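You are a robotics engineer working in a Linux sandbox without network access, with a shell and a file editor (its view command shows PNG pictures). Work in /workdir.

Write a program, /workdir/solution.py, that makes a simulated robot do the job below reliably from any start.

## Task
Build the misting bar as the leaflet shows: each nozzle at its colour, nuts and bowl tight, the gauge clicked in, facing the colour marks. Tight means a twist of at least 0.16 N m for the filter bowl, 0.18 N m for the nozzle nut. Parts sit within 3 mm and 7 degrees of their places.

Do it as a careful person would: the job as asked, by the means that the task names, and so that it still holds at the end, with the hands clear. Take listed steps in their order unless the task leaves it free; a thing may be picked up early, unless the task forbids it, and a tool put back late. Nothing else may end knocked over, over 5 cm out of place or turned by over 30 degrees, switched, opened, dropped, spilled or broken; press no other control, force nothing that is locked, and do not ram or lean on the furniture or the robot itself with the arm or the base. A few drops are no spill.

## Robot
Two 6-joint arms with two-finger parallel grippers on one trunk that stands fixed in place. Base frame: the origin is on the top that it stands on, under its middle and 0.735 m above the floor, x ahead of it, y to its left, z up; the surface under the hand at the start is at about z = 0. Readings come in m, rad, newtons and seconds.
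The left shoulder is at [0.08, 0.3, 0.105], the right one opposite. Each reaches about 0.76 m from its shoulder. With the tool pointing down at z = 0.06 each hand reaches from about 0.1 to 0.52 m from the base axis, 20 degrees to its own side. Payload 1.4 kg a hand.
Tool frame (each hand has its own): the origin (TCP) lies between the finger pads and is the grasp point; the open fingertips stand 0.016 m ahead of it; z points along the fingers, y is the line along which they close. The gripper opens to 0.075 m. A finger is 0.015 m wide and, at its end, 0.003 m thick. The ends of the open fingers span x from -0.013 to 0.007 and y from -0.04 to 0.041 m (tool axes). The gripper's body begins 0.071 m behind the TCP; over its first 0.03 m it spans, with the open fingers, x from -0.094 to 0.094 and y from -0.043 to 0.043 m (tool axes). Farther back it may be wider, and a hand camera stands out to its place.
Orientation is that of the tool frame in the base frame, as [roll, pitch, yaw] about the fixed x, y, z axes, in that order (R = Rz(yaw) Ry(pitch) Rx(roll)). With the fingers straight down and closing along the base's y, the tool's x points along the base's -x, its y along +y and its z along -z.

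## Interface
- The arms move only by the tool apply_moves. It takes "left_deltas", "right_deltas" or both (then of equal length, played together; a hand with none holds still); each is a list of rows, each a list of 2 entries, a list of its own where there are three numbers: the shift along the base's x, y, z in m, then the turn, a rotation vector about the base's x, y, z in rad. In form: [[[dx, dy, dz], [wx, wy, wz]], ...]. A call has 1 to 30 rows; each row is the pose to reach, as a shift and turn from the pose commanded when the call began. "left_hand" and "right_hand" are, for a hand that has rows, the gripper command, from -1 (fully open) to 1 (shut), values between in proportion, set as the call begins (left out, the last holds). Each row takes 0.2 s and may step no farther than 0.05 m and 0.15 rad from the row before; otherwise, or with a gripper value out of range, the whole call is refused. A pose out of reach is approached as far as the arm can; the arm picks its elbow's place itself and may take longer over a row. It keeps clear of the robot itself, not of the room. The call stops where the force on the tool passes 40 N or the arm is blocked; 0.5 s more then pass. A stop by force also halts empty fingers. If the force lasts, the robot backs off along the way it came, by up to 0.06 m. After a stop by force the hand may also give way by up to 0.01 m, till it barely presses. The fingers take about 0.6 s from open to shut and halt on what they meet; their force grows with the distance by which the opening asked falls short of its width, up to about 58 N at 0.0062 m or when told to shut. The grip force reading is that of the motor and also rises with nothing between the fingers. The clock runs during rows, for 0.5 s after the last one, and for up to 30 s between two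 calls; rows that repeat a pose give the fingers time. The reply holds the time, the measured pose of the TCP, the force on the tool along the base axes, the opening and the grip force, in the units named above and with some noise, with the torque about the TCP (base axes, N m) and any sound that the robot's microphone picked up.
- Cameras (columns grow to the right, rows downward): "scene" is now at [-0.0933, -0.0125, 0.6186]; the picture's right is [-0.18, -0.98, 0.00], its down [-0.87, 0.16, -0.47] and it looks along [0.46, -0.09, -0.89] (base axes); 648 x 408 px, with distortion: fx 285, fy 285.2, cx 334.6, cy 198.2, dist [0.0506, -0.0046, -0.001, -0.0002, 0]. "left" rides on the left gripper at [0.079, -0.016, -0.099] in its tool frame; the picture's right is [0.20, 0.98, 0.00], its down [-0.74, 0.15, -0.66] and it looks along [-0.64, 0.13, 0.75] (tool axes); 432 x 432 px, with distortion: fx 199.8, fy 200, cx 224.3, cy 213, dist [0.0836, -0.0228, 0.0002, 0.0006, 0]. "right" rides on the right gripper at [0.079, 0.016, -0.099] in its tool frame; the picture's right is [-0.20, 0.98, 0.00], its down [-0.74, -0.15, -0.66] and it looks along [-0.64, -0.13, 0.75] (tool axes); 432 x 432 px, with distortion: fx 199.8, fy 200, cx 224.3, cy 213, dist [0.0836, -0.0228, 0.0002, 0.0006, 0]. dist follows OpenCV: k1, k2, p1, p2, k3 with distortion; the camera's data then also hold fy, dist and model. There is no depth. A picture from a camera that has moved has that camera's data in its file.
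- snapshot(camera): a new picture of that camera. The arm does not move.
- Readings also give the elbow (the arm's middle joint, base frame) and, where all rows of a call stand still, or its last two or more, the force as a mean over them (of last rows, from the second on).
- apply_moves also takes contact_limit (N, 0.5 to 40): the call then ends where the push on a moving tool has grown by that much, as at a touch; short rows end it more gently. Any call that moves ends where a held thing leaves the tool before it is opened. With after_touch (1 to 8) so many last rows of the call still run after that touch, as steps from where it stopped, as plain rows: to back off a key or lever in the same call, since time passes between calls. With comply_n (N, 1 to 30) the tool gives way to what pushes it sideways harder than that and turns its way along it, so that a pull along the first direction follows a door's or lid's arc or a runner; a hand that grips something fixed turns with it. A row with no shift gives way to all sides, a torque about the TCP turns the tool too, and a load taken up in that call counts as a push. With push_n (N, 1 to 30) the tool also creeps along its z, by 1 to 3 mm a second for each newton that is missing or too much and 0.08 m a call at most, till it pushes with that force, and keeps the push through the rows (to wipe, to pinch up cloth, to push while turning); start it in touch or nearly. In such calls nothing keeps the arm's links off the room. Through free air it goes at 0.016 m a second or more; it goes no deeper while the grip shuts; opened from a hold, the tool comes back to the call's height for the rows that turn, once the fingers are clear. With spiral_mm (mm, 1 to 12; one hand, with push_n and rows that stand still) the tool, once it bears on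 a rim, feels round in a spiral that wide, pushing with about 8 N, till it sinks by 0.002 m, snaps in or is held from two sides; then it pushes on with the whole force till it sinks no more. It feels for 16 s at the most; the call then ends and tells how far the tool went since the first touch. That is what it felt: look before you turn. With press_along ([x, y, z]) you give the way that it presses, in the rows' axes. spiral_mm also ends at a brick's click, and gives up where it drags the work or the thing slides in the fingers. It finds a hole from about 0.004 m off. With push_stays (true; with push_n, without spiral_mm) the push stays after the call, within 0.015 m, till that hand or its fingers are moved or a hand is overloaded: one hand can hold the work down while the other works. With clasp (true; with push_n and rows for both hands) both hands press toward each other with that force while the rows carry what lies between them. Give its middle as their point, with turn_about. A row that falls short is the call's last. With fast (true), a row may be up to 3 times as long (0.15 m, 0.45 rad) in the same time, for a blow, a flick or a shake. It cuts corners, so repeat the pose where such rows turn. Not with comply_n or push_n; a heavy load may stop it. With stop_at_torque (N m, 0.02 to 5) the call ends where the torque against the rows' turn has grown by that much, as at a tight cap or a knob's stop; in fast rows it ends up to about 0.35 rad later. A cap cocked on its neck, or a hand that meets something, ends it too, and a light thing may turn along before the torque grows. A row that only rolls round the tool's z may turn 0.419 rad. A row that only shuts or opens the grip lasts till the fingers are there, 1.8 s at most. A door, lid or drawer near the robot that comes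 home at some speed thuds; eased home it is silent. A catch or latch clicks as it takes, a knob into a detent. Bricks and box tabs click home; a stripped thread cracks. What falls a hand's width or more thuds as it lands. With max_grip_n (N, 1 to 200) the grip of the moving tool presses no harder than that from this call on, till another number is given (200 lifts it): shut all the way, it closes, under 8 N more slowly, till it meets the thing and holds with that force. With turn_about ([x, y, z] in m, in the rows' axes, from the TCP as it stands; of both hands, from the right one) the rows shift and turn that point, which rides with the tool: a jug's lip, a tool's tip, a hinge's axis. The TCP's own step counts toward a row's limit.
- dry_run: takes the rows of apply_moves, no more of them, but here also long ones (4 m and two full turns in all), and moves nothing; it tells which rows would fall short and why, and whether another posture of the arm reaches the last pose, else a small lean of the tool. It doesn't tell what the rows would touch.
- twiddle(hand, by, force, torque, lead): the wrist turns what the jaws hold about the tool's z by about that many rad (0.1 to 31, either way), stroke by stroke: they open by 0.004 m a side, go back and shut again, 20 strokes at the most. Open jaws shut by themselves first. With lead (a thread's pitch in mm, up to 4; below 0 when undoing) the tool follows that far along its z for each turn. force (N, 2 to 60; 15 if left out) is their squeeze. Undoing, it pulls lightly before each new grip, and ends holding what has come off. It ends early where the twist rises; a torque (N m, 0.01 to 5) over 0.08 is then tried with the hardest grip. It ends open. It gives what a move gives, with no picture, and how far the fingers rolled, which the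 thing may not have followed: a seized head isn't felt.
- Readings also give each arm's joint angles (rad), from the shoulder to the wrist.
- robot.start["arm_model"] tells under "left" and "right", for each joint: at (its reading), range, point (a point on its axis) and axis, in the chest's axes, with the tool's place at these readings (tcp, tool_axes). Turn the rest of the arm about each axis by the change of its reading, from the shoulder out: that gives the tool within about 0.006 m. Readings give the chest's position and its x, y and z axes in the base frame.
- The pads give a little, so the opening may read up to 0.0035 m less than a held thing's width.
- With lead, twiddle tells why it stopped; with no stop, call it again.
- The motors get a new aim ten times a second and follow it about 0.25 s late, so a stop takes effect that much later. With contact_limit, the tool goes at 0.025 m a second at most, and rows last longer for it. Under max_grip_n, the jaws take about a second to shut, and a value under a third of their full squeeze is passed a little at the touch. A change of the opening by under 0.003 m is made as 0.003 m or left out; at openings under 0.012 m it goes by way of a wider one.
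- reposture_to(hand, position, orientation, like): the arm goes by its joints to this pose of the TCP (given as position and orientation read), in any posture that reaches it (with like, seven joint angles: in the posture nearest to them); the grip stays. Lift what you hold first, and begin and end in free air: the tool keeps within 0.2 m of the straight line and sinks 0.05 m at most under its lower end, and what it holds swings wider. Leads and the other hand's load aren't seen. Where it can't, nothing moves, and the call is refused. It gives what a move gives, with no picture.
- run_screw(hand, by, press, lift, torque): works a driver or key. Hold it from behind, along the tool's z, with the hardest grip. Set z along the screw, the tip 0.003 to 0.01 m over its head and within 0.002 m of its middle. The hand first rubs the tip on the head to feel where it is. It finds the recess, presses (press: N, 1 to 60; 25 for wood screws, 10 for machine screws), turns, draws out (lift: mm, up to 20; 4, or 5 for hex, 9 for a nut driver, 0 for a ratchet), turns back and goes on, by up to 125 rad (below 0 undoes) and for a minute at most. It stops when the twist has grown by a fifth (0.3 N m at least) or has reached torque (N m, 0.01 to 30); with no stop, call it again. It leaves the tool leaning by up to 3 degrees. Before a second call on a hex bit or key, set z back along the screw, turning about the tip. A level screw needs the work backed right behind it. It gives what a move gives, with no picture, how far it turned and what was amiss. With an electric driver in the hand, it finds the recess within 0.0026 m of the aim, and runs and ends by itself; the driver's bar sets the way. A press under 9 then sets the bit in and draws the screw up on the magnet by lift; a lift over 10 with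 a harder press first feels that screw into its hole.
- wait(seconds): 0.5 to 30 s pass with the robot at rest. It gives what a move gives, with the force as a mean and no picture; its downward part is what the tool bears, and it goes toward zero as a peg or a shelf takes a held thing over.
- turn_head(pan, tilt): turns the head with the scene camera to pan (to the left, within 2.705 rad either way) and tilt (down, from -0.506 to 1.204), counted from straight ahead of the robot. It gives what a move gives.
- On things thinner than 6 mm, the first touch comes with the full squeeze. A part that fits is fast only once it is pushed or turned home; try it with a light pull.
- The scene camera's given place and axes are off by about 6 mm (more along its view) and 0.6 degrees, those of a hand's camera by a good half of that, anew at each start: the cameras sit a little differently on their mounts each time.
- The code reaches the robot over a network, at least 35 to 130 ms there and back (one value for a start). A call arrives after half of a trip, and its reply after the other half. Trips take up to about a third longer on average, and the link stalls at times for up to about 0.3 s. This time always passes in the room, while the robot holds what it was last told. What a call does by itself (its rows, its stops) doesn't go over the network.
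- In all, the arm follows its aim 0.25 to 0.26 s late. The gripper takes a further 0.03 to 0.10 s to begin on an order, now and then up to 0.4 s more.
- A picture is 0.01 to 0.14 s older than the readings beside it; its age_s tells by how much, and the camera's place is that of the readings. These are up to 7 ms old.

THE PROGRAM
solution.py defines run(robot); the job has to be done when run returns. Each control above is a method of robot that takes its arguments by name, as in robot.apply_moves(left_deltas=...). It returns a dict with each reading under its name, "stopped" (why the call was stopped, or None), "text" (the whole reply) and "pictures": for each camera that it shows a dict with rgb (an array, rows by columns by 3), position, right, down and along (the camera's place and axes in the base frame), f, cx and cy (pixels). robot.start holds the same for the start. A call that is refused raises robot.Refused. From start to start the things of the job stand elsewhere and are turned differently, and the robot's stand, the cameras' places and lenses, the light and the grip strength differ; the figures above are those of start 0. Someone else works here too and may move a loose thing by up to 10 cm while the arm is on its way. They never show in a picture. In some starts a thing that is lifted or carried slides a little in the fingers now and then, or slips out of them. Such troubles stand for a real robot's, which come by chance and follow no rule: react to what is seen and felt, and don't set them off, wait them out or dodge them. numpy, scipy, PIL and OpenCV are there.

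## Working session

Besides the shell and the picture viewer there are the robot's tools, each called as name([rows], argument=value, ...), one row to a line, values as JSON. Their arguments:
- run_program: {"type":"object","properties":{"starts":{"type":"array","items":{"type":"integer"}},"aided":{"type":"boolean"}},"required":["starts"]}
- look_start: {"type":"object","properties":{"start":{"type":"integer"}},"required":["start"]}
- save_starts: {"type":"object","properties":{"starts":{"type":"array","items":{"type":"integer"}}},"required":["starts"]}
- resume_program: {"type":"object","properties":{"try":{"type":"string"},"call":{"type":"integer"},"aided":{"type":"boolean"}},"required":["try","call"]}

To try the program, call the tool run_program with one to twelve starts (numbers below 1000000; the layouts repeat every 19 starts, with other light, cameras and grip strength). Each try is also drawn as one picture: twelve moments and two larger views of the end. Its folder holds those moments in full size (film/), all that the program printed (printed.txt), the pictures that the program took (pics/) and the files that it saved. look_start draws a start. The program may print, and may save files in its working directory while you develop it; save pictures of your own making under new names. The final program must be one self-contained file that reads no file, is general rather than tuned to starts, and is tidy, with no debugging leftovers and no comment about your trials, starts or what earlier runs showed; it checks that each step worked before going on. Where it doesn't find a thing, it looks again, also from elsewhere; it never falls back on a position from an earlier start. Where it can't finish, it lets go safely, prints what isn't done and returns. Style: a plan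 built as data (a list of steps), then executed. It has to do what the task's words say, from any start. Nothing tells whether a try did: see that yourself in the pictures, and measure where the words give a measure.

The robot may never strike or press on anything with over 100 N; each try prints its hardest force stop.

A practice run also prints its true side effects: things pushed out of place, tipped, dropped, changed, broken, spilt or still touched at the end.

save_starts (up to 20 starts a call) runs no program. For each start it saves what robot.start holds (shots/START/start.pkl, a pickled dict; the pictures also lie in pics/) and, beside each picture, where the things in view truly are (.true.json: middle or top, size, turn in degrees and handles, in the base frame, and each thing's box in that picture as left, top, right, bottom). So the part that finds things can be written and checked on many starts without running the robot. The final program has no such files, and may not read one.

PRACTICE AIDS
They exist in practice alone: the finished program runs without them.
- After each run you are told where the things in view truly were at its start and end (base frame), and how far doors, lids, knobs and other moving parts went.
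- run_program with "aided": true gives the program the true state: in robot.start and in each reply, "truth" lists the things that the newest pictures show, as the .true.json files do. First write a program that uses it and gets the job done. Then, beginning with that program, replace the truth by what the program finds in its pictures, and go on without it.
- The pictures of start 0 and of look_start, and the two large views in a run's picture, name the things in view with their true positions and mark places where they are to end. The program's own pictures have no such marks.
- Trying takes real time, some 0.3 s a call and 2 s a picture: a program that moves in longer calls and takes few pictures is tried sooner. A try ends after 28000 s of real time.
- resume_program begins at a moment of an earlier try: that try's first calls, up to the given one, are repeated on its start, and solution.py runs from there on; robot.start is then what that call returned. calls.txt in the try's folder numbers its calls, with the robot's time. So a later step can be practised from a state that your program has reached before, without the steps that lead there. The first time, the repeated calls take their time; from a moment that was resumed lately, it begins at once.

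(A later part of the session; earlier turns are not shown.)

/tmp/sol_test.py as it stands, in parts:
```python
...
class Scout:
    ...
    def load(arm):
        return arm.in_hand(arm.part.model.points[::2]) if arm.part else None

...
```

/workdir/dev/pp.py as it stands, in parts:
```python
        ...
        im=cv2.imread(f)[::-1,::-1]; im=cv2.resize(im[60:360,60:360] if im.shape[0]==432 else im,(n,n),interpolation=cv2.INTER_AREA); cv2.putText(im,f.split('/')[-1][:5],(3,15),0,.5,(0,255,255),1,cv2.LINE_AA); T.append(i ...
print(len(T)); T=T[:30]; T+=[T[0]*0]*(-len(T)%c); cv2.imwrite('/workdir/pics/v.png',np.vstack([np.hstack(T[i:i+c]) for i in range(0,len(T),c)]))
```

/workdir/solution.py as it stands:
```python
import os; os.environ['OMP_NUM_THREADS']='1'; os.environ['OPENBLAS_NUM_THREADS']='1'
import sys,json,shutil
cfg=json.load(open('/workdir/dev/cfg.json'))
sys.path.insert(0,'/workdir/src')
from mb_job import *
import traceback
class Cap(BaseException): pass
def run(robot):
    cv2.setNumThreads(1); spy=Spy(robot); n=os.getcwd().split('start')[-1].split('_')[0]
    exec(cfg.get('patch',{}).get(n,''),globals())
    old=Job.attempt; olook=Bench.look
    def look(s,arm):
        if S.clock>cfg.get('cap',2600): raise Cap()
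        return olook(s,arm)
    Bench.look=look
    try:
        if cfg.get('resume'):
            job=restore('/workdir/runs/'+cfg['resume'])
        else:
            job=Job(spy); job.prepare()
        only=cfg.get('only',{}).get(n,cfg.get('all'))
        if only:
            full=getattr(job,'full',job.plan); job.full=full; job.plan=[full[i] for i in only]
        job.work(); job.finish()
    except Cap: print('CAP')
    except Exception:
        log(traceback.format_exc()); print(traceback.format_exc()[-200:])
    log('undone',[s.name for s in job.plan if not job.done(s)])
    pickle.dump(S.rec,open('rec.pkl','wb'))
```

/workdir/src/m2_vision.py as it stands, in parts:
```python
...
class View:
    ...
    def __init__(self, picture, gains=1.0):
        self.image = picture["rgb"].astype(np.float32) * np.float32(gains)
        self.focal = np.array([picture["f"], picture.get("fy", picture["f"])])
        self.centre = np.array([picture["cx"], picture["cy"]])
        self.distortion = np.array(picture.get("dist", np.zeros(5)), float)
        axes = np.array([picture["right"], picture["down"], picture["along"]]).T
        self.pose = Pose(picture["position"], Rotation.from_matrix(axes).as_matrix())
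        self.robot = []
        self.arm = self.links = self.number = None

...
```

```bash
cd /workdir; cp old/solution_v2.py solution.py; grep -v "    sink\|cal \|trim\|sight" $(ls -d runs/027*)/log.txt | cut -c1-170 | head -60
```

```text
[401 755s c1] ===== green nozzle on its strainer
[401 755s c9] --- leg right tilt -100 style 5 (0, 0) total 6.9 [-0.43 -0.09  2.32  0.92  1.61 -0.52] (array([240.2,  -2.1,  18.8]), False)
[403 766s c9] recheck 1.66 green nozzle [ 208.8 -401.6   15.8] tip 98 | err [ 1.8 -0.6 -1.2] tilt 99 yaw 124.0 true [ 207. -401.   17.]
[405 769s c10] last 0.74 green nozzle [ 208.6 -401.3   16.3] tip 98 | err [ 1.6 -0.3 -0.7] tilt 99 yaw 124.0 true [ 207. -401.   17.]
[407 771s c10] pick at [-1.7 -0.1  1. ] [-0.1  0.5 -0.3]
[408 773s c10] gripped 0.0166 0.0178
[410 774s c10]    doubt hold 0.50 0.6
[410 774s c10] held 0.73 [-0.6 -0.2 -0.4] [-0.8 -2.1  3.9] green nozzle [ 209.9 -403.1   45.3] tip 101 | err [0.9 0.9 0.3] tilt 100 yaw 129.0 true [ 209. -404.   45.]
[412 779s c11] held 0.74 [-0.  -0.2 -0. ] [-0.1  0.1  0.5] green nozzle [216.6   7.4  43.6] tip 99 | err [ 2.6 -0.6  0.6] tilt 98 yaw 98.0 true [214.   8.  43.]
[415 783s c11] put down 0.5 tip 99
[417 786s c12] --- leg left tilt -70 style 4 (0, 0) total 4.5 [1.16 0.11 2.16 0.51 1.87 0.51] (array([256.6, 208.8,  26. ]), True)
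[420 797s c13] recheck 1.72 green nozzle [215.8  -1.8  17.1] tip 99 | err [ 2.8 -1.8  0.1] tilt 99 yaw 83.0 true [213.   0.  17.]
[422 799s c13] last 0.71 green nozzle [217.5  -2.6  16.7] tip 99 | err [ 4.5 -2.6 -0.3] tilt 99 yaw 83.0 true [213.   0.  17.]
[427 808s c13] pick at [ 0.5 -1.7  3.9] [-0.7 -1.1 -0.7]
[428 809s c13]    on the flange 0.0166
[435 820s c13] pick at [ 0.8 -1.6  3.8] [-0.2 -0.1 -1.1]
[436 821s c13] gripped 0.0112 0.0117
[438 823s c13]    doubt hold 0.65 1.7
[438 823s c14] held 0.65 [-0.9  0.2 -0.6] [-0.1  2.8  0.1] green nozzle [213.3  -2.2  49.1] tip 98 | err [ 1.3 -1.2  2.1] tilt 99 yaw 90.0 true [212.  -1.  47.]
[440 830s c14] held 0.72 [ 0.1  0.1 -0. ] [-0.   0.3  0. ] green nozzle [250.6 203.1  57.3] tip 23 | err [ 0.6 -1.9  0.3] tilt 24 yaw -120.0 true [250. 205.  57.]
[440 830s c15]   over [-0.5  1.  -0. ] turn 0.3 lean 20 tool 47
[443 832s c15] held 0.74 [-0.1 -0.   0.1] [0.  0.1 0. ] green nozzle [249.6 205.6  48.8] tip 21 | err [ 0.6 -1.4  0.8] tilt 22 yaw -119.0 true [249. 207.  48.]
[443 832s c15]   line up [ 0.2 -0.5] 4.8 tip 20.7
[443 832s c15]   tap 0
[445 834s c15]   sunk 1.0 [ 0.3  3.7 -1. ] bearing 0.7 False
[446 834s c15] held 0.73 [-0.1 -0.  -0.3] [-0.  -0.5 -0. ] green nozzle [249.5 208.9  42.9] tip 19 | err [ 0.5 -1.1 -0.1] tilt 20 yaw -119.0 true [249. 210.  43.]
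[448 838s c15] --- leg right tilt 25 style 3 (0, 0) total 0.5 [ 1.24  0.87  0.86  0.95  1.57 -0.08] goal
[451 850s c16] recheck 1.29 green nozzle [244.7 204.7  41.5] tip 1 | err [0.7 0.7 0.5] tilt 0 yaw -119.0 true [244. 204.  41.]
[453 852s c16] last 0.62 green nozzle [245.6 205.9  41.5] tip 1 | err [1.6 1.9 0.5] tilt 0 yaw -119.0 true [244. 204.  41.]
[457 862s c16] pick at [-0.3 -1.  -1.6] [-0.7 -0.7  0.4]
[458 863s c16] gripped 0.0109 0.0117
[460 864s c16]    doubt hold 0.63 1.0
[460 864s c17] held 0.63 [ 0.8 -0.6 -0.7] [ 0.5  0.8 -0.1] green nozzle [245.5 205.6  71.4] tip 2 | err [1.5 1.6 0.4] tilt 2 yaw -120.0 true [244. 204.  71.]
[462 869s c17] held 0.57 [-0.4 -0.2  0.3] [ 0.1 -0.9 -0. ] green nozzle [ 374.7 -120.3  114.7] tip 3 | err [ 2.7  1.7 -1.3] tilt 2 yaw -138.0 true [ 372. -122.  116.]
[462 869s c17]    there 0.48 strainer
[462 869s c17]   over [-1.4 -0.3  0. ] turn 0.6 lean 0 tool 25
[465 872s c17] held 0.57 [ 0.4  0.  -0.2] [-0.  1.  0.] green nozzle [ 374.8 -119.   104. ] tip 1 | err [ 1.8  2.  -1. ] tilt 1 yaw -138.0 true [ 373. -121.  105.]
[465 872s c18]   line up [0.5 0. ] 5.1 tip 0.6
[465 872s c18]   tap 0
[468 876s c18]   sunk 1.7 [-0.1 -0.6 -1.7] bearing 2.5 False
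[471 879s c18]     scrub along 0.3 across 0.0 z -3.0 drag -22 0.5 0.0
[471 879s c18]   sunk 4.7 [ 0.2 -0.4 -4.7] bearing 0.5 True
[472 879s c18]    doubt hold 0.43 0.3
[472 879s c18] held 0.43 [ 0.4  0.1 -0.1] [-0.1  0.8  0. ] green nozzle [ 375.5 -118.8   94.6] tip 2 | err [ 1.5  2.2 -1.4] tilt 2 yaw -138.0 true [ 374. -121.   96.]
[475 883s c19] inspect 1 1.08 [ 0.2  0.3 -0.9] True green nozzle [ 376.3 -119.8   94.3] tip 0 | err [ 2.3  1.2 -1.7] tilt 0 yaw -138.0 true [ 374. -121.   96.]
[475 883s c19] ===== clearing the hands
[477 889s c19] undone []
```

```bash
cd /workdir; echo '{"cap":3800}' > dev/cfg.json; python3 dev/build.py; cp solution.py old/solution_v3.py; cp -r src old/src_ctx13b; diff old/solution_v2.py solution.py | grep -c '^[<>]'; awk 'length>130{print FILENAME": "FNR}' solution.py; grep -n -i "trial\|debug\|truth\|todo\|earlier run\|start [0-9]" solution.py | head; python3 -c "import solution; print('imports')"
```

```text
undefined set()
unused []
2887 lines; longest 132 over 130: 2
33
solution.py: 1724
solution.py: 2235
709:    """What lies between an arm's joint readings and the truth, learnt from its own pictures."""
imports
```

run_program(starts=[110,111,112,113,114,115,116,117,118,128])

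```text
start 110: the program ran to its end; ended at 2101 s after 1074 calls; force stops 0; side effects: none; picture: runs/028_start110/film.png
truly, at the start (base frame, m): filter screen middle [0.163, 0.236, 0.011], turned -95.0 degrees; red mist nozzle middle [0.272, -0.291, 0.025], turned 19.0 degrees; thimble strainer middle [0.403, 0.367, 0.02], turned 135.0 degrees; yellow mist nozzle middle [0.28, -0.189, 0.025], turned -64.0 degrees; thimble strainer middle [0.21, 0.175, 0.02], turned -113.0 degrees; blue mist nozzle middle [0.297, -0.244, 0.025], turned -147.0 degrees; filter bowl middle [0.314, 0.373, 0.033], turned 46.0 degrees; pressure gauge middle [0.486, 0.353, 0.019], turned -26.0 degrees; nozzle nut middle [0.355, -0.235, 0.02], turned -90.0 degrees; nozzle nut middle [0.355, -0.351, 0.02], turned 127.0 degrees; nozzle nut middle [0.502, -0.254, 0.02], turned -132.0 degrees; nozzle nut middle [0.408, -0.282, 0.02], turned 162.0 degrees; yellow t-shirt middle [0.337, -0.511, 0.031], its own corners (two of the hem, then the upper outer ends) [[0.348, -0.543, 0.009], [0.355, -0.517, 0.001], [0.423, -0.453, 0.001], [0.237, -0.538, 0.002]], the middle of its top edge [0.32, -0.467, 0.002], 21% lying open; misting bar middle [0.37, 0.034, 0.044], turned -90.0 degrees; misting bar work board middle [0.355, 0.03, 0.015], turned -90.0 degrees; misting bar leaflet middle [0.645, 0.008, 0.133], turned -89.0 degrees
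truly, at the end (base frame, m): filter screen middle [0.375, 0.17, 0.095], turned -146.0 degrees; red mist nozzle middle [0.374, 0.042, 0.095], turned 59.0 degrees; yellow mist nozzle middle [0.375, -0.014, 0.095], turned -65.0 degrees; green mist nozzle middle [0.374, -0.07, 0.095], turned -14.0 degrees; blue mist nozzle middle [0.374, -0.127, 0.095], turned -137.0 degrees; filter bowl middle [0.375, 0.169, 0.099], turned -5.0 degrees; pressure gauge middle [0.375, 0.101, 0.095], turned -89.0 degrees; nozzle nut middle [0.375, 0.041, 0.079], turned 103.0 degrees; nozzle nut middle [0.375, -0.127, 0.079], turned -60.0 degrees; nozzle nut middle [0.375, -0.015, 0.079], turned 74.0 degrees; nozzle nut middle [0.375, -0.071, 0.079], turned -9.0 degrees
bowl screwed over the screen: the bowl is not where it was
red nozzle on its strainer: the red nozzle does not sit right
gauge clicked in, facing the marks: the gauge does not go in
gauge clicked in, facing the marks: the gauge does not go in
The misting bar is built.

start 111: the program ran to its end; ended at 1618 s after 782 calls; force stops 0; side effects: none; picture: runs/028_start111/film.png
truly, at the start (base frame, m): filter screen middle [0.306, 0.162, 0.036], turned 67.0 degrees; thimble strainer middle [0.184, 0.17, 0.01], turned -110.0 degrees; red mist nozzle middle [0.281, -0.393, 0.025], turned -13.0 degrees; thimble strainer middle [0.229, 0.101, 0.02], turned -4.0 degrees; yellow mist nozzle middle [0.266, -0.314, 0.025], turned 11.0 degrees; thimble strainer middle [0.177, 0.107, 0.011], turned 177.0 degrees; green mist nozzle middle [0.291, -0.437, 0.025], turned -12.0 degrees; thimble strainer middle [0.2, 0.265, 0.02], turned 79.0 degrees; blue mist nozzle middle [0.271, -0.353, 0.025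], turned 42.0 degrees; filter bowl middle [0.323, 0.29, 0.033], turned 116.0 degrees; pressure gauge middle [0.516, 0.234, 0.019], turned -65.0 degrees; nozzle nut middle [0.355, -0.335, 0.02], turned -90.0 degrees; nozzle nut middle [0.335, -0.388, 0.02], turned 26.0 degrees; nozzle nut middle [0.503, -0.306, 0.02], turned 2.0 degrees; nozzle nut middle [0.529, -0.37, 0.016], turned 130.0 degrees; misting bar middle [0.37, -0.066, 0.044], turned -90.0 degrees
truly, at the end (base frame, m): filter screen middle [0.374, 0.07, 0.095], turned 67.0 degrees; red mist nozzle middle [0.374, -0.058, 0.095], turned 14.0 degrees; yellow mist nozzle middle [0.374, -0.114, 0.095], turned 11.0 degrees; green mist nozzle middle [0.375, -0.17, 0.095], turned -5.0 degrees; blue mist nozzle middle [0.375, -0.226, 0.095], turned 49.0 degrees; filter bowl middle [0.375, 0.07, 0.099], turned -46.0 degrees; pressure gauge middle [0.375, 0.002, 0.095], turned -91.0 degrees; nozzle nut middle [0.375, -0.114, 0.079], turned 88.0 degrees; nozzle nut middle [0.375, -0.226, 0.079], turned -160.0 degrees; nozzle nut middle [0.375, -0.058, 0.079], turned -134.0 degrees; nozzle nut middle [0.375, -0.17, 0.079], turned 1.0 degrees
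strainer in the green port: the strainer is not where it was
The misting bar is built.

start 112: the program ran to its end; ended at 1652 s after 803 calls; force stops 0; side effects: none; picture: runs/028_start112/film.png
truly, at the start (base frame, m): filter screen middle [0.145, 0.112, 0.011], turned -99.0 degrees; thimble strainer middle [0.356, 0.174, 0.02], turned 46.0 degrees; thimble strainer middle [0.35, 0.218, 0.02], turned 81.0 degrees; yellow mist nozzle middle [0.219, -0.354, 0.025], turned -98.0 degrees; thimble strainer middle [0.148, 0.245, 0.011], turned 56.0 degrees; green mist nozzle middle [0.219, -0.496, 0.025], turned 80.0 degrees; thimble strainer middle [0.301, 0.12, 0.02], turned -150.0 degrees; blue mist nozzle middle [0.281, -0.385, 0.025], turned -121.0 degrees; filter bowl middle [0.295, 0.26, 0.033], turned 87.0 degrees; pressure gauge middle [0.504, 0.166, 0.019], turned -160.0 degrees; nozzle nut middle [0.341, -0.357, 0.02], turned 119.0 degrees; nozzle nut middle [0.349, -0.483, 0.02], turned -154.0 degrees; nozzle nut middle [0.485, -0.353, 0.02], turned -52.0 degrees; nozzle nut middle [0.49, -0.461, 0.02], turned -114.0 degrees; misting bar middle [0.37, -0.116, 0.044], turned -90.0 degrees; misting bar work board middle [0.355, -0.12, 0.015], turned -90.0 degrees
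truly, at the end (base frame, m): filter screen middle [0.374, 0.02, 0.095], turned -111.0 degrees; red mist nozzle middle [0.374, -0.108, 0.095], turned 94.0 degrees; yellow mist nozzle middle [0.374, -0.164, 0.095], turned -97.0 degrees; green mist nozzle middle [0.374, -0.22, 0.095], turned 88.0 degrees; blue mist nozzle middle [0.374, -0.276, 0.095], turned -111.0 degrees; filter bowl middle [0.375, 0.02, 0.099], turned -80.0 degrees; pressure gauge middle [0.375, -0.048, 0.095], turned -90.0 degrees; nozzle nut middle [0.374, -0.164, 0.079], turned -63.0 degrees; nozzle nut middle [0.374, -0.276, 0.079], turned 31.0 degrees; nozzle nut middle [0.375, -0.108, 0.079], turned 165.0 degrees; nozzle nut middle [0.374, -0.22, 0.079], turned 61.0 degrees
the screen is hard to see between the fingers
bowl screwed over the screen: the bowl is not where it was
bowl screwed over the screen: the bowl is not where it was
gauge clicked in, facing the marks: the gauge cannot be put there as it is held
The misting bar is built.

start 113: the program ran to its end; ended at 1746 s after 827 calls; force stops 0; side effects: none; picture: runs/028_start113/film.png
truly, at the start (base frame, m): filter screen middle [0.161, 0.002, 0.027], turned 60.0 degrees; thimble strainer middle [0.411, 0.174, 0.02], turned -100.0 degrees; red mist nozzle middle [0.224, -0.477, 0.025], turned -108.0 degrees; thimble strainer middle [0.163, 0.199, 0.011], turned 114.0 degrees; yellow mist nozzle middle [0.245, -0.345, 0.033], turned -90.0 degrees; thimble strainer middle [0.32, 0.233, 0.02], turned 62.0 degrees; green mist nozzle middle [0.291, -0.54, 0.025], turned -171.0 degrees; thimble strainer middle [0.248, 0.011, 0.02], turned 63.0 degrees; blue mist nozzle middle [0.278, -0.361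, 0.025], turned -22.0 degrees; filter bowl middle [0.395, 0.24, 0.039], turned -90.0 degrees; pressure gauge middle [0.536, 0.204, 0.014], turned -42.0 degrees; nozzle nut middle [0.344, -0.399, 0.02], turned 17.0 degrees; nozzle nut middle [0.331, -0.533, 0.02], turned 104.0 degrees; nozzle nut middle [0.483, -0.37, 0.02], turned 93.0 degrees; nozzle nut middle [0.389, -0.518, 0.02], turned -133.0 degrees; yellow t-shirt middle [0.337, -0.661, 0.031], its own corners (two of the hem, then the upper outer ends) [[0.348, -0.693, 0.009], [0.355, -0.667, 0.001], [0.423, -0.603, 0.001], [0.237, -0.688, 0.002]], the middle of its top edge [0.32, -0.617, 0.002], 21% lying open
truly, at the end (base frame, m): filter screen middle [0.375, 0.02, 0.095], turned 74.0 degrees; red mist nozzle middle [0.374, -0.108, 0.095], turned -103.0 degrees; yellow mist nozzle middle [0.374, -0.165, 0.095], turned -88.0 degrees; green mist nozzle middle [0.374, -0.221, 0.095], turned -134.0 degrees; blue mist nozzle middle [0.374, -0.276, 0.095], turned -23.0 degrees; filter bowl middle [0.374, 0.02, 0.099], turned -100.0 degrees; pressure gauge middle [0.374, -0.048, 0.095], turned -90.0 degrees; nozzle nut middle [0.374, -0.164, 0.079], turned -162.0 degrees; nozzle nut middle [0.374, -0.276, 0.079], turned -81.0 degrees; nozzle nut middle [0.374, -0.108, 0.079], turned -71.0 degrees; nozzle nut middle [0.374, -0.22, 0.079], turned 45.0 degrees
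strainer in the red port: the strainer is not where it was
gauge clicked in, facing the marks: the gauge is not where it was
gauge clicked in, facing the marks: the gauge is not where it was
gauge clicked in, facing the marks: the gauge does not go in
The misting bar is built.

start 114: the program ran to its end; ended at 1873 s after 886 calls; force stops 0; side effects: none; picture: runs/028_start114/film.png
truly, at the start (base frame, m): filter screen middle [0.222, 0.119, 0.036], turned -11.0 degrees; thimble strainer middle [0.307, 0.239, 0.02], turned -88.0 degrees; red mist nozzle middle [0.292, -0.364, 0.025], turned 70.0 degrees; thimble strainer middle [0.202, 0.2, 0.02], turned 98.0 degrees; yellow mist nozzle middle [0.206, -0.284, 0.016], turned -66.0 degrees; thimble strainer middle [0.168, 0.202, 0.011], turned -76.0 degrees; green mist nozzle middle [0.304, -0.406, 0.025], turned 21.0 degrees; thimble strainer middle [0.193, 0.314, 0.02], turned -158.0 degrees; blue mist nozzle middle [0.279, -0.302, 0.025], turned -166.0 degrees; filter bowl middle [0.397, 0.304, 0.033], turned 38.0 degrees; pressure gauge middle [0.465, 0.25, 0.047], turned -65.0 degrees; nozzle nut middle [0.352, -0.257, 0.02], turned 88.0 degrees; nozzle nut middle [0.344, -0.374, 0.02], turned -100.0 degrees; nozzle nut middle [0.401, -0.298, 0.02], turned 70.0 degrees; nozzle nut middle [0.497, -0.32, 0.02], turned 89.0 degrees; yellow t-shirt middle [0.337, -0.561, 0.031], its own corners (two of the hem, then the upper outer ends) [[0.348, -0.593, 0.009], [0.355, -0.567, 0.001], [0.423, -0.503, 0.001], [0.237, -0.588, 0.002]], the middle of its top edge [0.32, -0.517, 0.002], 21% lying open
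truly, at the end (base frame, m): filter screen middle [0.374, 0.12, 0.095], turned -12.0 degrees; red mist nozzle middle [0.374, -0.008, 0.095], turned -142.0 degrees; yellow mist nozzle middle [0.374, -0.064, 0.095], turned -68.0 degrees; green mist nozzle middle [0.374, -0.12, 0.095], turned 38.0 degrees; blue mist nozzle middle [0.374, -0.176, 0.095], turned -167.0 degrees; filter bowl middle [0.375, 0.12, 0.099], turned 84.0 degrees; pressure gauge middle [0.375, 0.052, 0.095], turned -91.0 degrees; nozzle nut middle [0.375, -0.008, 0.079], turned -97.0 degrees; nozzle nut middle [0.374, -0.176, 0.079], turned 73.0 degrees; nozzle nut middle [0.375, -0.064, 0.079], turned -112.0 degrees; nozzle nut middle [0.374, -0.12, 0.079], turned -87.0 degrees
red nozzle on its strainer: the red nozzle is not where it was
yellow nozzle on its strainer: the fingers missed the yellow nozzle
yellow nozzle on its strainer: the fingers missed the yellow nozzle
yellow nozzle on its strainer: the fingers missed the yellow nozzle
yellow nozzle on its strainer: the fingers missed the yellow nozzle
the yellow nozzle is hard to see between the fingers
The misting bar is built.

start 115: the program ran to its end; ended at 1852 s after 933 calls; force stops 0; side effects: none; picture: runs/028_start115/film.png
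truly, at the start (base frame, m): filter screen middle [0.313, 0.251, 0.036], turned 96.0 degrees; thimble strainer middle [0.27, 0.273, 0.02], turned -15.0 degrees; red mist nozzle middle [0.286, -0.403, 0.016], turned -123.0 degrees; thimble strainer middle [0.184, 0.129, 0.011], turned 55.0 degrees; yellow mist nozzle middle [0.288, -0.314, 0.025], turned -131.0 degrees; thimble strainer middle [0.298, 0.128, 0.02], turned 104.0 degrees; thimble strainer middle [0.32, 0.293, 0.02], turned 34.0 degrees; blue mist nozzle middle [0.223, -0.349, 0.025], turned -18.0 degrees; filter bowl middle [0.395, 0.29, 0.039], turned -90.0 degrees; pressure gauge middle [0.501, 0.236, 0.019], turned -90.0 degrees; nozzle nut middle [0.314, -0.36, 0.02], turned 100.0 degrees; nozzle nut middle [0.367, -0.432, 0.02], turned -166.0 degrees; nozzle nut middle [0.399, -0.365, 0.02], turned 73.0 degrees; misting bar middle [0.37, -0.066, 0.044], turned -90.0 degrees; misting bar work board middle [0.355, -0.07, 0.015], turned -90.0 degrees; yellow t-shirt middle [0.337, -0.611, 0.031], its own corners (two of the hem, then the upper outer ends) [[0.348, -0.643, 0.009], [0.355, -0.617, 0.001], [0.423, -0.553, 0.001], [0.237, -0.638, 0.002]], the middle of its top edge [0.32, -0.567, 0.002], 21% lying open
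truly, at the end (base frame, m): filter screen middle [0.374, 0.07, 0.095], turned 97.0 degrees; red mist nozzle middle [0.374, -0.058, 0.095], turned 8.0 degrees; yellow mist nozzle middle [0.374, -0.114, 0.095], turned -123.0 degrees; green mist nozzle middle [0.374, -0.171, 0.095], turned 127.0 degrees; blue mist nozzle middle [0.375, -0.226, 0.095], turned -12.0 degrees; filter bowl middle [0.375, 0.069, 0.099], turned -96.0 degrees; pressure gauge middle [0.375, 0.001, 0.095], turned -90.0 degrees; nozzle nut middle [0.375, -0.059, 0.079], turned -78.0 degrees; nozzle nut middle [0.374, -0.171, 0.079], turned 11.0 degrees; nozzle nut middle [0.374, -0.115, 0.079], turned -114.0 degrees; nozzle nut middle [0.374, -0.227, 0.079], turned 115.0 degrees
the strainer is hard to see between the fingers
strainer in the green port: the strainer is not in its place
gauge clicked in, facing the marks: there is no room for the fingers at the gauge
gauge clicked in, facing the marks: the gauge does not go in
The misting bar is built.

start 116: the program ran to its end; ended at 2218 s after 914 calls; force stops 0; side effects: none; picture: runs/028_start116/film.png
truly, at the start (base frame, m): filter screen middle [0.27, 0.231, 0.036], turned -172.0 degrees; thimble strainer middle [0.23, 0.091, 0.02], turned 48.0 degrees; red mist nozzle middle [0.236, -0.391, 0.025], turned -113.0 degrees; thimble strainer middle [0.156, 0.15, 0.02], turned -165.0 degrees; yellow mist nozzle middle [0.222, -0.31, 0.025], turned -59.0 degrees; thimble strainer middle [0.131, 0.053, 0.007], turned -3.0 degrees; green mist nozzle middle [0.187, -0.494, 0.016], turned 144.0 degrees; thimble strainer middle [0.345, 0.169, 0.02], turned 61.0 degrees; blue mist nozzle middle [0.195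, -0.345, 0.033], turned -90.0 degrees; filter bowl middle [0.274, 0.314, 0.033], turned 167.0 degrees; pressure gauge middle [0.441, 0.238, 0.019], turned -103.0 degrees; nozzle nut middle [0.283, -0.307, 0.02], turned -118.0 degrees; nozzle nut middle [0.258, -0.473, 0.02], turned 169.0 degrees; nozzle nut middle [0.355, -0.356, 0.02], turned -14.0 degrees; nozzle nut middle [0.342, -0.411, 0.02], turned 28.0 degrees; yellow t-shirt middle [0.287, -0.611, 0.031], its own corners (two of the hem, then the upper outer ends) [[0.298, -0.643, 0.009], [0.305, -0.617, 0.001], [0.373, -0.553, 0.001], [0.187, -0.638, 0.002]], the middle of its top edge [0.27, -0.567, 0.002], 21% lying open
truly, at the end (base frame, m): filter screen middle [0.324, 0.07, 0.095], turned -179.0 degrees; thimble strainer middle [0.324, -0.171, 0.074], turned 46.0 degrees; red mist nozzle middle [0.236, -0.391, 0.025], turned -113.0 degrees; thimble strainer middle [0.324, -0.114, 0.074], turned -161.0 degrees; yellow mist nozzle middle [0.222, -0.31, 0.025], turned -59.0 degrees; thimble strainer middle [0.131, 0.053, 0.007], turned -4.0 degrees; green mist nozzle middle [0.187, -0.494, 0.016], turned 143.0 degrees; thimble strainer middle [0.324, -0.058, 0.074], turned 35.0 degrees; blue mist nozzle middle [0.195, -0.345, 0.033], turned -90.0 degrees; filter bowl middle [0.325, 0.07, 0.099], turned -96.0 degrees; pressure gauge middle [0.441, 0.238, 0.019], turned -103.0 degrees; nozzle nut middle [0.283, -0.307, 0.02], turned -118.0 degrees; nozzle nut middle [0.258, -0.473, 0.02], turned 169.0 degrees; nozzle nut middle [0.355, -0.356, 0.02], turned -14.0 degrees; nozzle nut middle [0.342, -0.411, 0.02], turned 28.0 degrees
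strainer in the blue port: the strainer is nowhere to be seen
strainer in the blue port: the strainer is nowhere to be seen
strainer in the blue port: the strainer is nowhere to be seen
strainer in the blue port: the strainer is nowhere to be seen
strainer in the blue port: the strainer is nowhere to be seen
strainer in the blue port: the strainer is nowhere to be seen
strainer in the blue port: the strainer is nowhere to be seen
strainer in the blue port: the strainer is nowhere to be seen
strainer in the blue port: the strainer is nowhere to be seen
strainer in the blue port: the strainer is nowhere to be seen
strainer in the blue port: the strainer is nowhere to be seen
strainer in the blue port: the strainer is nowhere to be seen
strainer in the blue port: the strainer is nowhere to be seen
strainer in the blue port: the strainer is nowhere to be seen
Not done: strainer in the blue port; red nozzle on its strainer; yellow nozzle on its strainer; green nozzle on its strainer; blue nozzle on its strainer; nut screwed over the red nozzle; nut screwed over the yellow nozzle; nut screwed over the green nozzle; nut screwed over the blue nozzle; gauge clicked in, facing the marks

start 117: the program ran to its end; ended at 1909 s after 929 calls; force stops 0; side effects: none; picture: runs/028_start117/film.png
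truly, at the start (base frame, m): filter screen middle [0.277, 0.284, 0.036], turned -63.0 degrees; thimble strainer middle [0.351, 0.298, 0.02], turned -176.0 degrees; red mist nozzle middle [0.152, -0.315, 0.016], turned -83.0 degrees; thimble strainer middle [0.232, 0.206, 0.02], turned -15.0 degrees; yellow mist nozzle middle [0.267, -0.238, 0.025], turned -80.0 degrees; thimble strainer middle [0.353, 0.333, 0.02], turned -28.0 degrees; thimble strainer middle [0.249, 0.383, 0.02], turned 172.0 degrees; blue mist nozzle middle [0.155, -0.265, 0.016], turned 76.0 degrees; filter bowl middle [0.301, 0.393, 0.033], turned -7.0 degrees; pressure gauge middle [0.479, 0.365, 0.017], turned 7.0 degrees; nozzle nut middle [0.318, -0.264, 0.02], turned -100.0 degrees; nozzle nut middle [0.302, -0.331, 0.02], turned -107.0 degrees; nozzle nut middle [0.412, -0.196, 0.02], turned 28.0 degrees; nozzle nut middle [0.456, -0.362, 0.02], turned 79.0 degrees; yellow t-shirt middle [0.287, -0.511, 0.031], its own corners (two of the hem, then the upper outer ends) [[0.298, -0.543, 0.009], [0.305, -0.517, 0.001], [0.373, -0.453, 0.001], [0.187, -0.538, 0.002]], the middle of its top edge [0.27, -0.467, 0.002], 21% lying open; misting bar middle [0.32, 0.034, 0.044], turned -90.0 degrees
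truly, at the end (base frame, m): filter screen middle [0.324, 0.17, 0.095], turned -72.0 degrees; red mist nozzle middle [0.324, 0.042, 0.095], turned 168.0 degrees; yellow mist nozzle middle [0.324, -0.014, 0.095], turned -70.0 degrees; green mist nozzle middle [0.324, -0.07, 0.095], turned -46.0 degrees; blue mist nozzle middle [0.324, -0.127, 0.095], turned -133.0 degrees; filter bowl middle [0.325, 0.169, 0.099], turned -163.0 degrees; pressure gauge middle [0.324, 0.101, 0.095], turned -91.0 degrees; nozzle nut middle [0.324, -0.015, 0.079], turned 71.0 degrees; nozzle nut middle [0.324, -0.071, 0.079], turned 68.0 degrees; nozzle nut middle [0.324, 0.041, 0.079], turned -161.0 degrees; nozzle nut middle [0.324, -0.127, 0.079], turned -113.0 degrees
bowl screwed over the screen: the fingers missed the bowl
blue nozzle on its strainer: the fingers missed the blue nozzle
The misting bar is built.

start 118: the program ran to its end; ended at 1703 s after 807 calls; force stops 0; side effects: none; picture: runs/028_start118/film.png
truly, at the start (base frame, m): filter screen middle [0.143, 0.239, 0.027], turned 130.0 degrees; thimble strainer middle [0.311, 0.385, 0.02], turned 35.0 degrees; red mist nozzle middle [0.289, -0.278, 0.025], turned -117.0 degrees; thimble strainer middle [0.206, 0.153, 0.02], turned -180.0 degrees; yellow mist nozzle middle [0.217, -0.198, 0.025], turned -176.0 degrees; thimble strainer middle [0.295, 0.157, 0.02], turned 131.0 degrees; green mist nozzle middle [0.336, -0.374, 0.025], turned 175.0 degrees; thimble strainer middle [0.297, 0.242, 0.02], turned -90.0 degrees; blue mist nozzle middle [0.297, -0.225, 0.025], turned -125.0 degrees; filter bowl middle [0.386, 0.395, 0.033], turned -32.0 degrees; pressure gauge middle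 [0.455, 0.348, 0.019], turned -78.0 degrees; nozzle nut middle [0.355, -0.235, 0.02], turned -90.0 degrees; nozzle nut middle [0.355, -0.31, 0.02], turned -90.0 degrees; nozzle nut middle [0.498, -0.223, 0.02], turned -36.0 degrees; nozzle nut middle [0.497, -0.343, 0.02], turned -19.0 degrees; yellow t-shirt middle [0.337, -0.511, 0.031], its own corners (two of the hem, then the upper outer ends) [[0.348, -0.543, 0.009], [0.355, -0.517, 0.001], [0.423, -0.453, 0.001], [0.237, -0.538, 0.002]], the middle of its top edge [0.32, -0.467, 0.002], 21% lying open
truly, at the end (base frame, m): filter screen middle [0.374, 0.17, 0.095], turned -146.0 degrees; red mist nozzle middle [0.374, 0.041, 0.095], turned -102.0 degrees; yellow mist nozzle middle [0.374, -0.015, 0.095], turned -159.0 degrees; green mist nozzle middle [0.375, -0.07, 0.095], turned 174.0 degrees; blue mist nozzle middle [0.374, -0.127, 0.095], turned -128.0 degrees; filter bowl middle [0.375, 0.17, 0.099], turned 66.0 degrees; pressure gauge middle [0.375, 0.102, 0.095], turned -92.0 degrees; nozzle nut middle [0.374, -0.014, 0.079], turned 79.0 degrees; nozzle nut middle [0.374, -0.07, 0.079], turned 76.0 degrees; nozzle nut middle [0.374, 0.042, 0.079], turned 137.0 degrees; nozzle nut middle [0.374, -0.126, 0.079], turned 161.0 degrees
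strainer in the green port: the strainer is not where it was
strainer in the blue port: there is no room for the fingers at the strainer
The misting bar is built.

start 128: the program ran to its end; ended at 1895 s after 931 calls; force stops 0; side effects: none; picture: runs/028_start128/film.png
truly, at the start (base frame, m): filter screen middle [0.343, 0.322, 0.036], turned 133.0 degrees; thimble strainer middle [0.147, 0.293, 0.011], turned 133.0 degrees; red mist nozzle middle [0.217, -0.337, 0.025], turned -74.0 degrees; thimble strainer middle [0.278, 0.201, 0.02], turned 114.0 degrees; yellow mist nozzle middle [0.268, -0.232, 0.025], turned -83.0 degrees; thimble strainer middle [0.402, 0.336, 0.02], turned -138.0 degrees; thimble strainer middle [0.245, 0.098, 0.02], turned -172.0 degrees; blue mist nozzle middle [0.207, -0.258, 0.016], turned 60.0 degrees; filter bowl middle [0.28, 0.366, 0.033], turned 104.0 degrees; pressure gauge middle [0.467, 0.299, 0.019], turned 63.0 degrees; nozzle nut middle [0.355, -0.249, 0.02], turned 166.0 degrees; nozzle nut middle [0.337, -0.413, 0.02], turned 63.0 degrees; nozzle nut middle [0.465, -0.264, 0.02], turned -162.0 degrees; nozzle nut middle [0.517, -0.349, 0.02], turned 41.0 degrees; yellow t-shirt middle [0.337, -0.561, 0.031], its own corners (two of the hem, then the upper outer ends) [[0.348, -0.593, 0.009], [0.355, -0.567, 0.001], [0.423, -0.503, 0.001], [0.237, -0.588, 0.002]], the middle of its top edge [0.32, -0.517, 0.002], 21% lying open; misting bar middle [0.37, -0.016, 0.044], turned -90.0 degrees
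truly, at the end (base frame, m): filter screen middle [0.375, 0.12, 0.095], turned 127.0 degrees; red mist nozzle middle [0.374, -0.009, 0.095], turned -8.0 degrees; yellow mist nozzle middle [0.374, -0.064, 0.095], turned -78.0 degrees; green mist nozzle middle [0.374, -0.121, 0.095], turned -137.0 degrees; blue mist nozzle middle [0.374, -0.176, 0.095], turned 3.0 degrees; filter bowl middle [0.375, 0.12, 0.099], turned 2.0 degrees; pressure gauge middle [0.375, 0.052, 0.095], turned -91.0 degrees; nozzle nut middle [0.375, -0.008, 0.079], turned 11.0 degrees; nozzle nut middle [0.374, -0.176, 0.079], turned -127.0 degrees; nozzle nut middle [0.374, -0.064, 0.079], turned 12.0 degrees; nozzle nut middle [0.374, -0.12, 0.079], turned -158.0 degrees
bowl screwed over the screen: the bowl is not where it was
The misting bar is built.
```

```bash
cd /workdir; cmp solution.py old/solution_v3.py && echo same; cat > /tmp/z.py <<'E'
import glob,json,cv2,numpy as np
P=np.array([0.131,0.053,0.007]); T=[]
for f in sorted(glob.glob('/workdir/runs/028_start116/pics/*.png'),key=lambda f:int(f.split('/')[-1].split('_')[0])):
    j=json.load(open(f[:-4]+'.json')); d=P-np.array(j['position']); c=np.array([d@np.array(j[k]) for k in('right','down','along')])
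    if c[2]<.05: continue
    im=cv2.imread(f); u,v=j['cx']+j['f']*c[0]/c[2],j['cy']+j['f']*c[1]/c[2]
    if not(15<u<im.shape[1]-15 and 15<v<im.shape[0]-15): continue
    r=int(.05*j['f']/c[2]); t=cv2.copyMakeBorder(im,r,r,r,r,0)[int(v):int(v)+2*r,int(u):int(u)+2*r]
    t=cv2.resize(t,(150,150),interpolation=cv2.INTER_CUBIC); cv2.putText(t,f.split('/')[-1][:6]+' %d'%(c[2]*1e3),(2,12),0,.42,(0,255,255),1); T.append(t)
print(len(T)); T=T[:32]; T+=[T[0]*0]*(-len(T)%8); cv2.imwrite('/workdir/pics/v.png',np.vstack([np.hstack(T[i:i+8]) for i in range(0,len(T),8)]))
E
python3 /tmp/z.py
```

```text
same
105
```

View /workdir/pics/v.png

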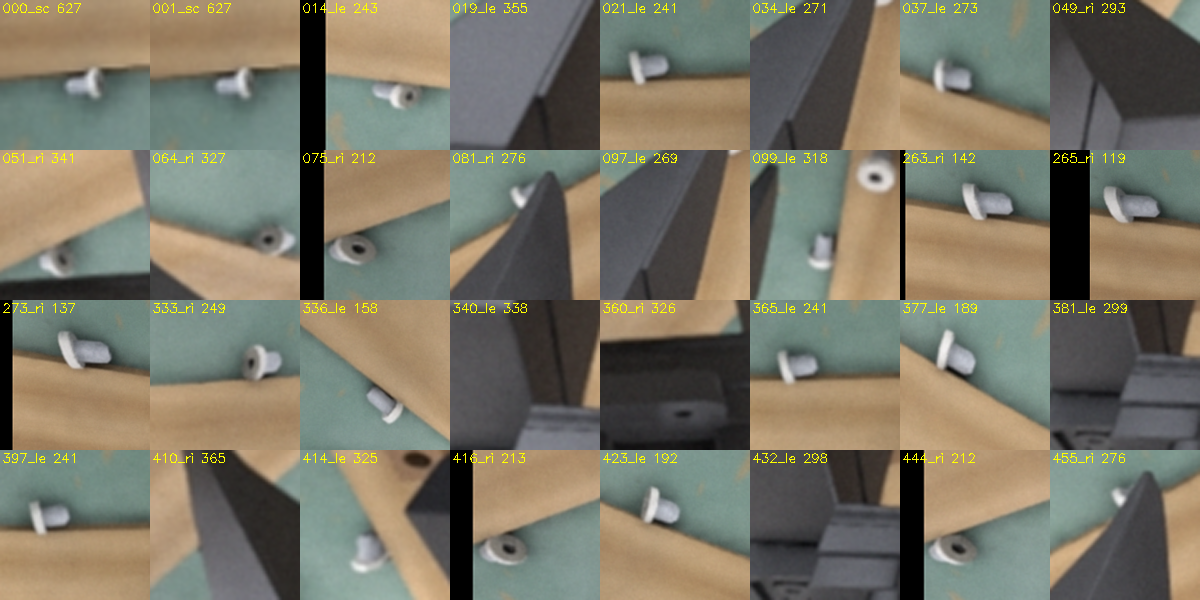

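```bash
cd /workdir; grep -n "def discover" -A48 src/m8_bench.py | cut -d- -f2- | cut -c1-160; grep -n "def search_again" -A32 src/m9_scout.py | cut -d- -f2- | cut -c1-160
```

```text
224:    def discover(self, views, earlier=()):
        """Adds the parts of the kit that are not yet known and that these views show. Returns the doubtful finds."""
        leads = [(norm(middle - view.pose.p) + 0.2 * (self.finder.ground.under(middle) > 0.015), view, middle, kinds)
                 for view in views for middle, kinds in self.finder.blobs(self.missing(), view, self.world())]
        tried, doubtful = [], []
        for _, view, middle, kinds in sorted(leads, key=lambda lead: lead[0]):
            kinds = [kind for kind in kinds if kind in self.missing()]
            if not kinds or sum(norm(middle - place) < 0.02 for place in tried) > 1:
                continue
            sides = self.sides(middle, [*views, *earlier], self.world())
            if view not in sides or any(part.model.distance(part.pose.inv(middle)[None])[0] < 0.004 for part in self.parts):
                continue
            tried.append(middle)
            part = self.finder.identify(kinds, middle, [view] + [v for v in sides if v is not view][:2], self.world())
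            if part and self.vacant(part.middle):
                (self.parts if part.sure >= 1 or self.borne_out(part) else doubtful).append(part)
                shot(view, [part], f"found {part.kind.name} {part.sure:.2f}", part.middle)  # dev
                compare(f"found {part.sure:.2f}", part)  # dev
        return sorted((part for part in doubtful if part.kind in self.missing()), key=lambda part: -part.sure)

    def spots(self, part, count):
        """Free places on the board for putting the part down, spread over the reach of both arms."""
        grid = self.board.pose(np.array(list(itertools.product(range(-160, 125, 20), range(-410, 395, 20), [9]))) * MM)
        disc = np.concatenate([r * about(Z, np.arange(20) * np.pi / 10)[:, :, 0] for r in np.linspace(0, 1, 7)])
        under = [self.terrain(part).under(grid[:, None] + disc * (part.model.girth + margin)) for margin in (0.008, 0.03)]
        reach = np.array([norm((grid - shoulder(hand))[:, :2], axis=1) for hand in SIDE])
        free = (under[0].min(1) > 0.008) & (under[1].max(1) < 0.01) & (abs(reach.min(0) - 0.28) < 0.1)
        grid, reach = grid[free], reach[:, free]
        if not len(grid):
            return grid
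        chosen = [reach.max(0).argmin(), (norm(grid - part.middle, axis=1) + abs(reach.min(0) - 0.27)).argmin()]
        while len(chosen) < count:
            chosen.append((norm(grid[:, None] - grid[chosen], axis=-1).min(1) - 0.15 * norm(grid - part.middle, axis=1)).argmax())
        return grid[chosen]

    def waystations(self, part):
        """Where the part may be put down on its way: first standing or in its holes, then lying."""
        kind, standing, lying = part.kind, [], []
        for (*mouth, bore), foot in zip(kind.sockets, self.finder.sockets(kind)):
            if all(norm((other.middle - foot)[:2]) > 0.02 for other in self.parts if other is not part):
                play = min((bore - kind.stem[1]) / 2, 2.2)
                hole = Hole(self.board, np.array(mouth) * MM, min(kind.stem[0], 11) * MM, play=play * MM)
                slack, cost = (0, 1.6) if play < 1.5 else (20 if kind.round else 10, 0.9)
                standing += [Station(Pose(foot, about(Z, yaw * DEG)), slack=slack * DEG, tilt=50 * DEG, cost=cost, hole=hole)
                             for yaw in range(0, 1 if kind.round else 360, 15)]
        for (tip, slack), (rank, spot) in itertools.product(kind.parkings, enumerate(self.spots(part, 8))):
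            for yaw in range(0, 360 if tip else 1, 30) if rank < 3 or not tip else ():
                R = about(Z, yaw * DEG) @ about(Y, tip * DEG)
                pose = self.finder.ground.settled(kind.model, Pose(spot - R @ kind.model.centre, R))
186:    def search_again(self, kind, place=None):
        """Looks for a part that has gone missing, first around the place where it was last seen."""
        ground, unseen = self.ground()
        if place is not None:
            unseen = unseen * (0.1 + 1 / (1 + (norm((ground - place)[:, :2], axis=1) / 0.09) ** 4))
        self.search([kind], ground, unseen, [], [], 20)
```

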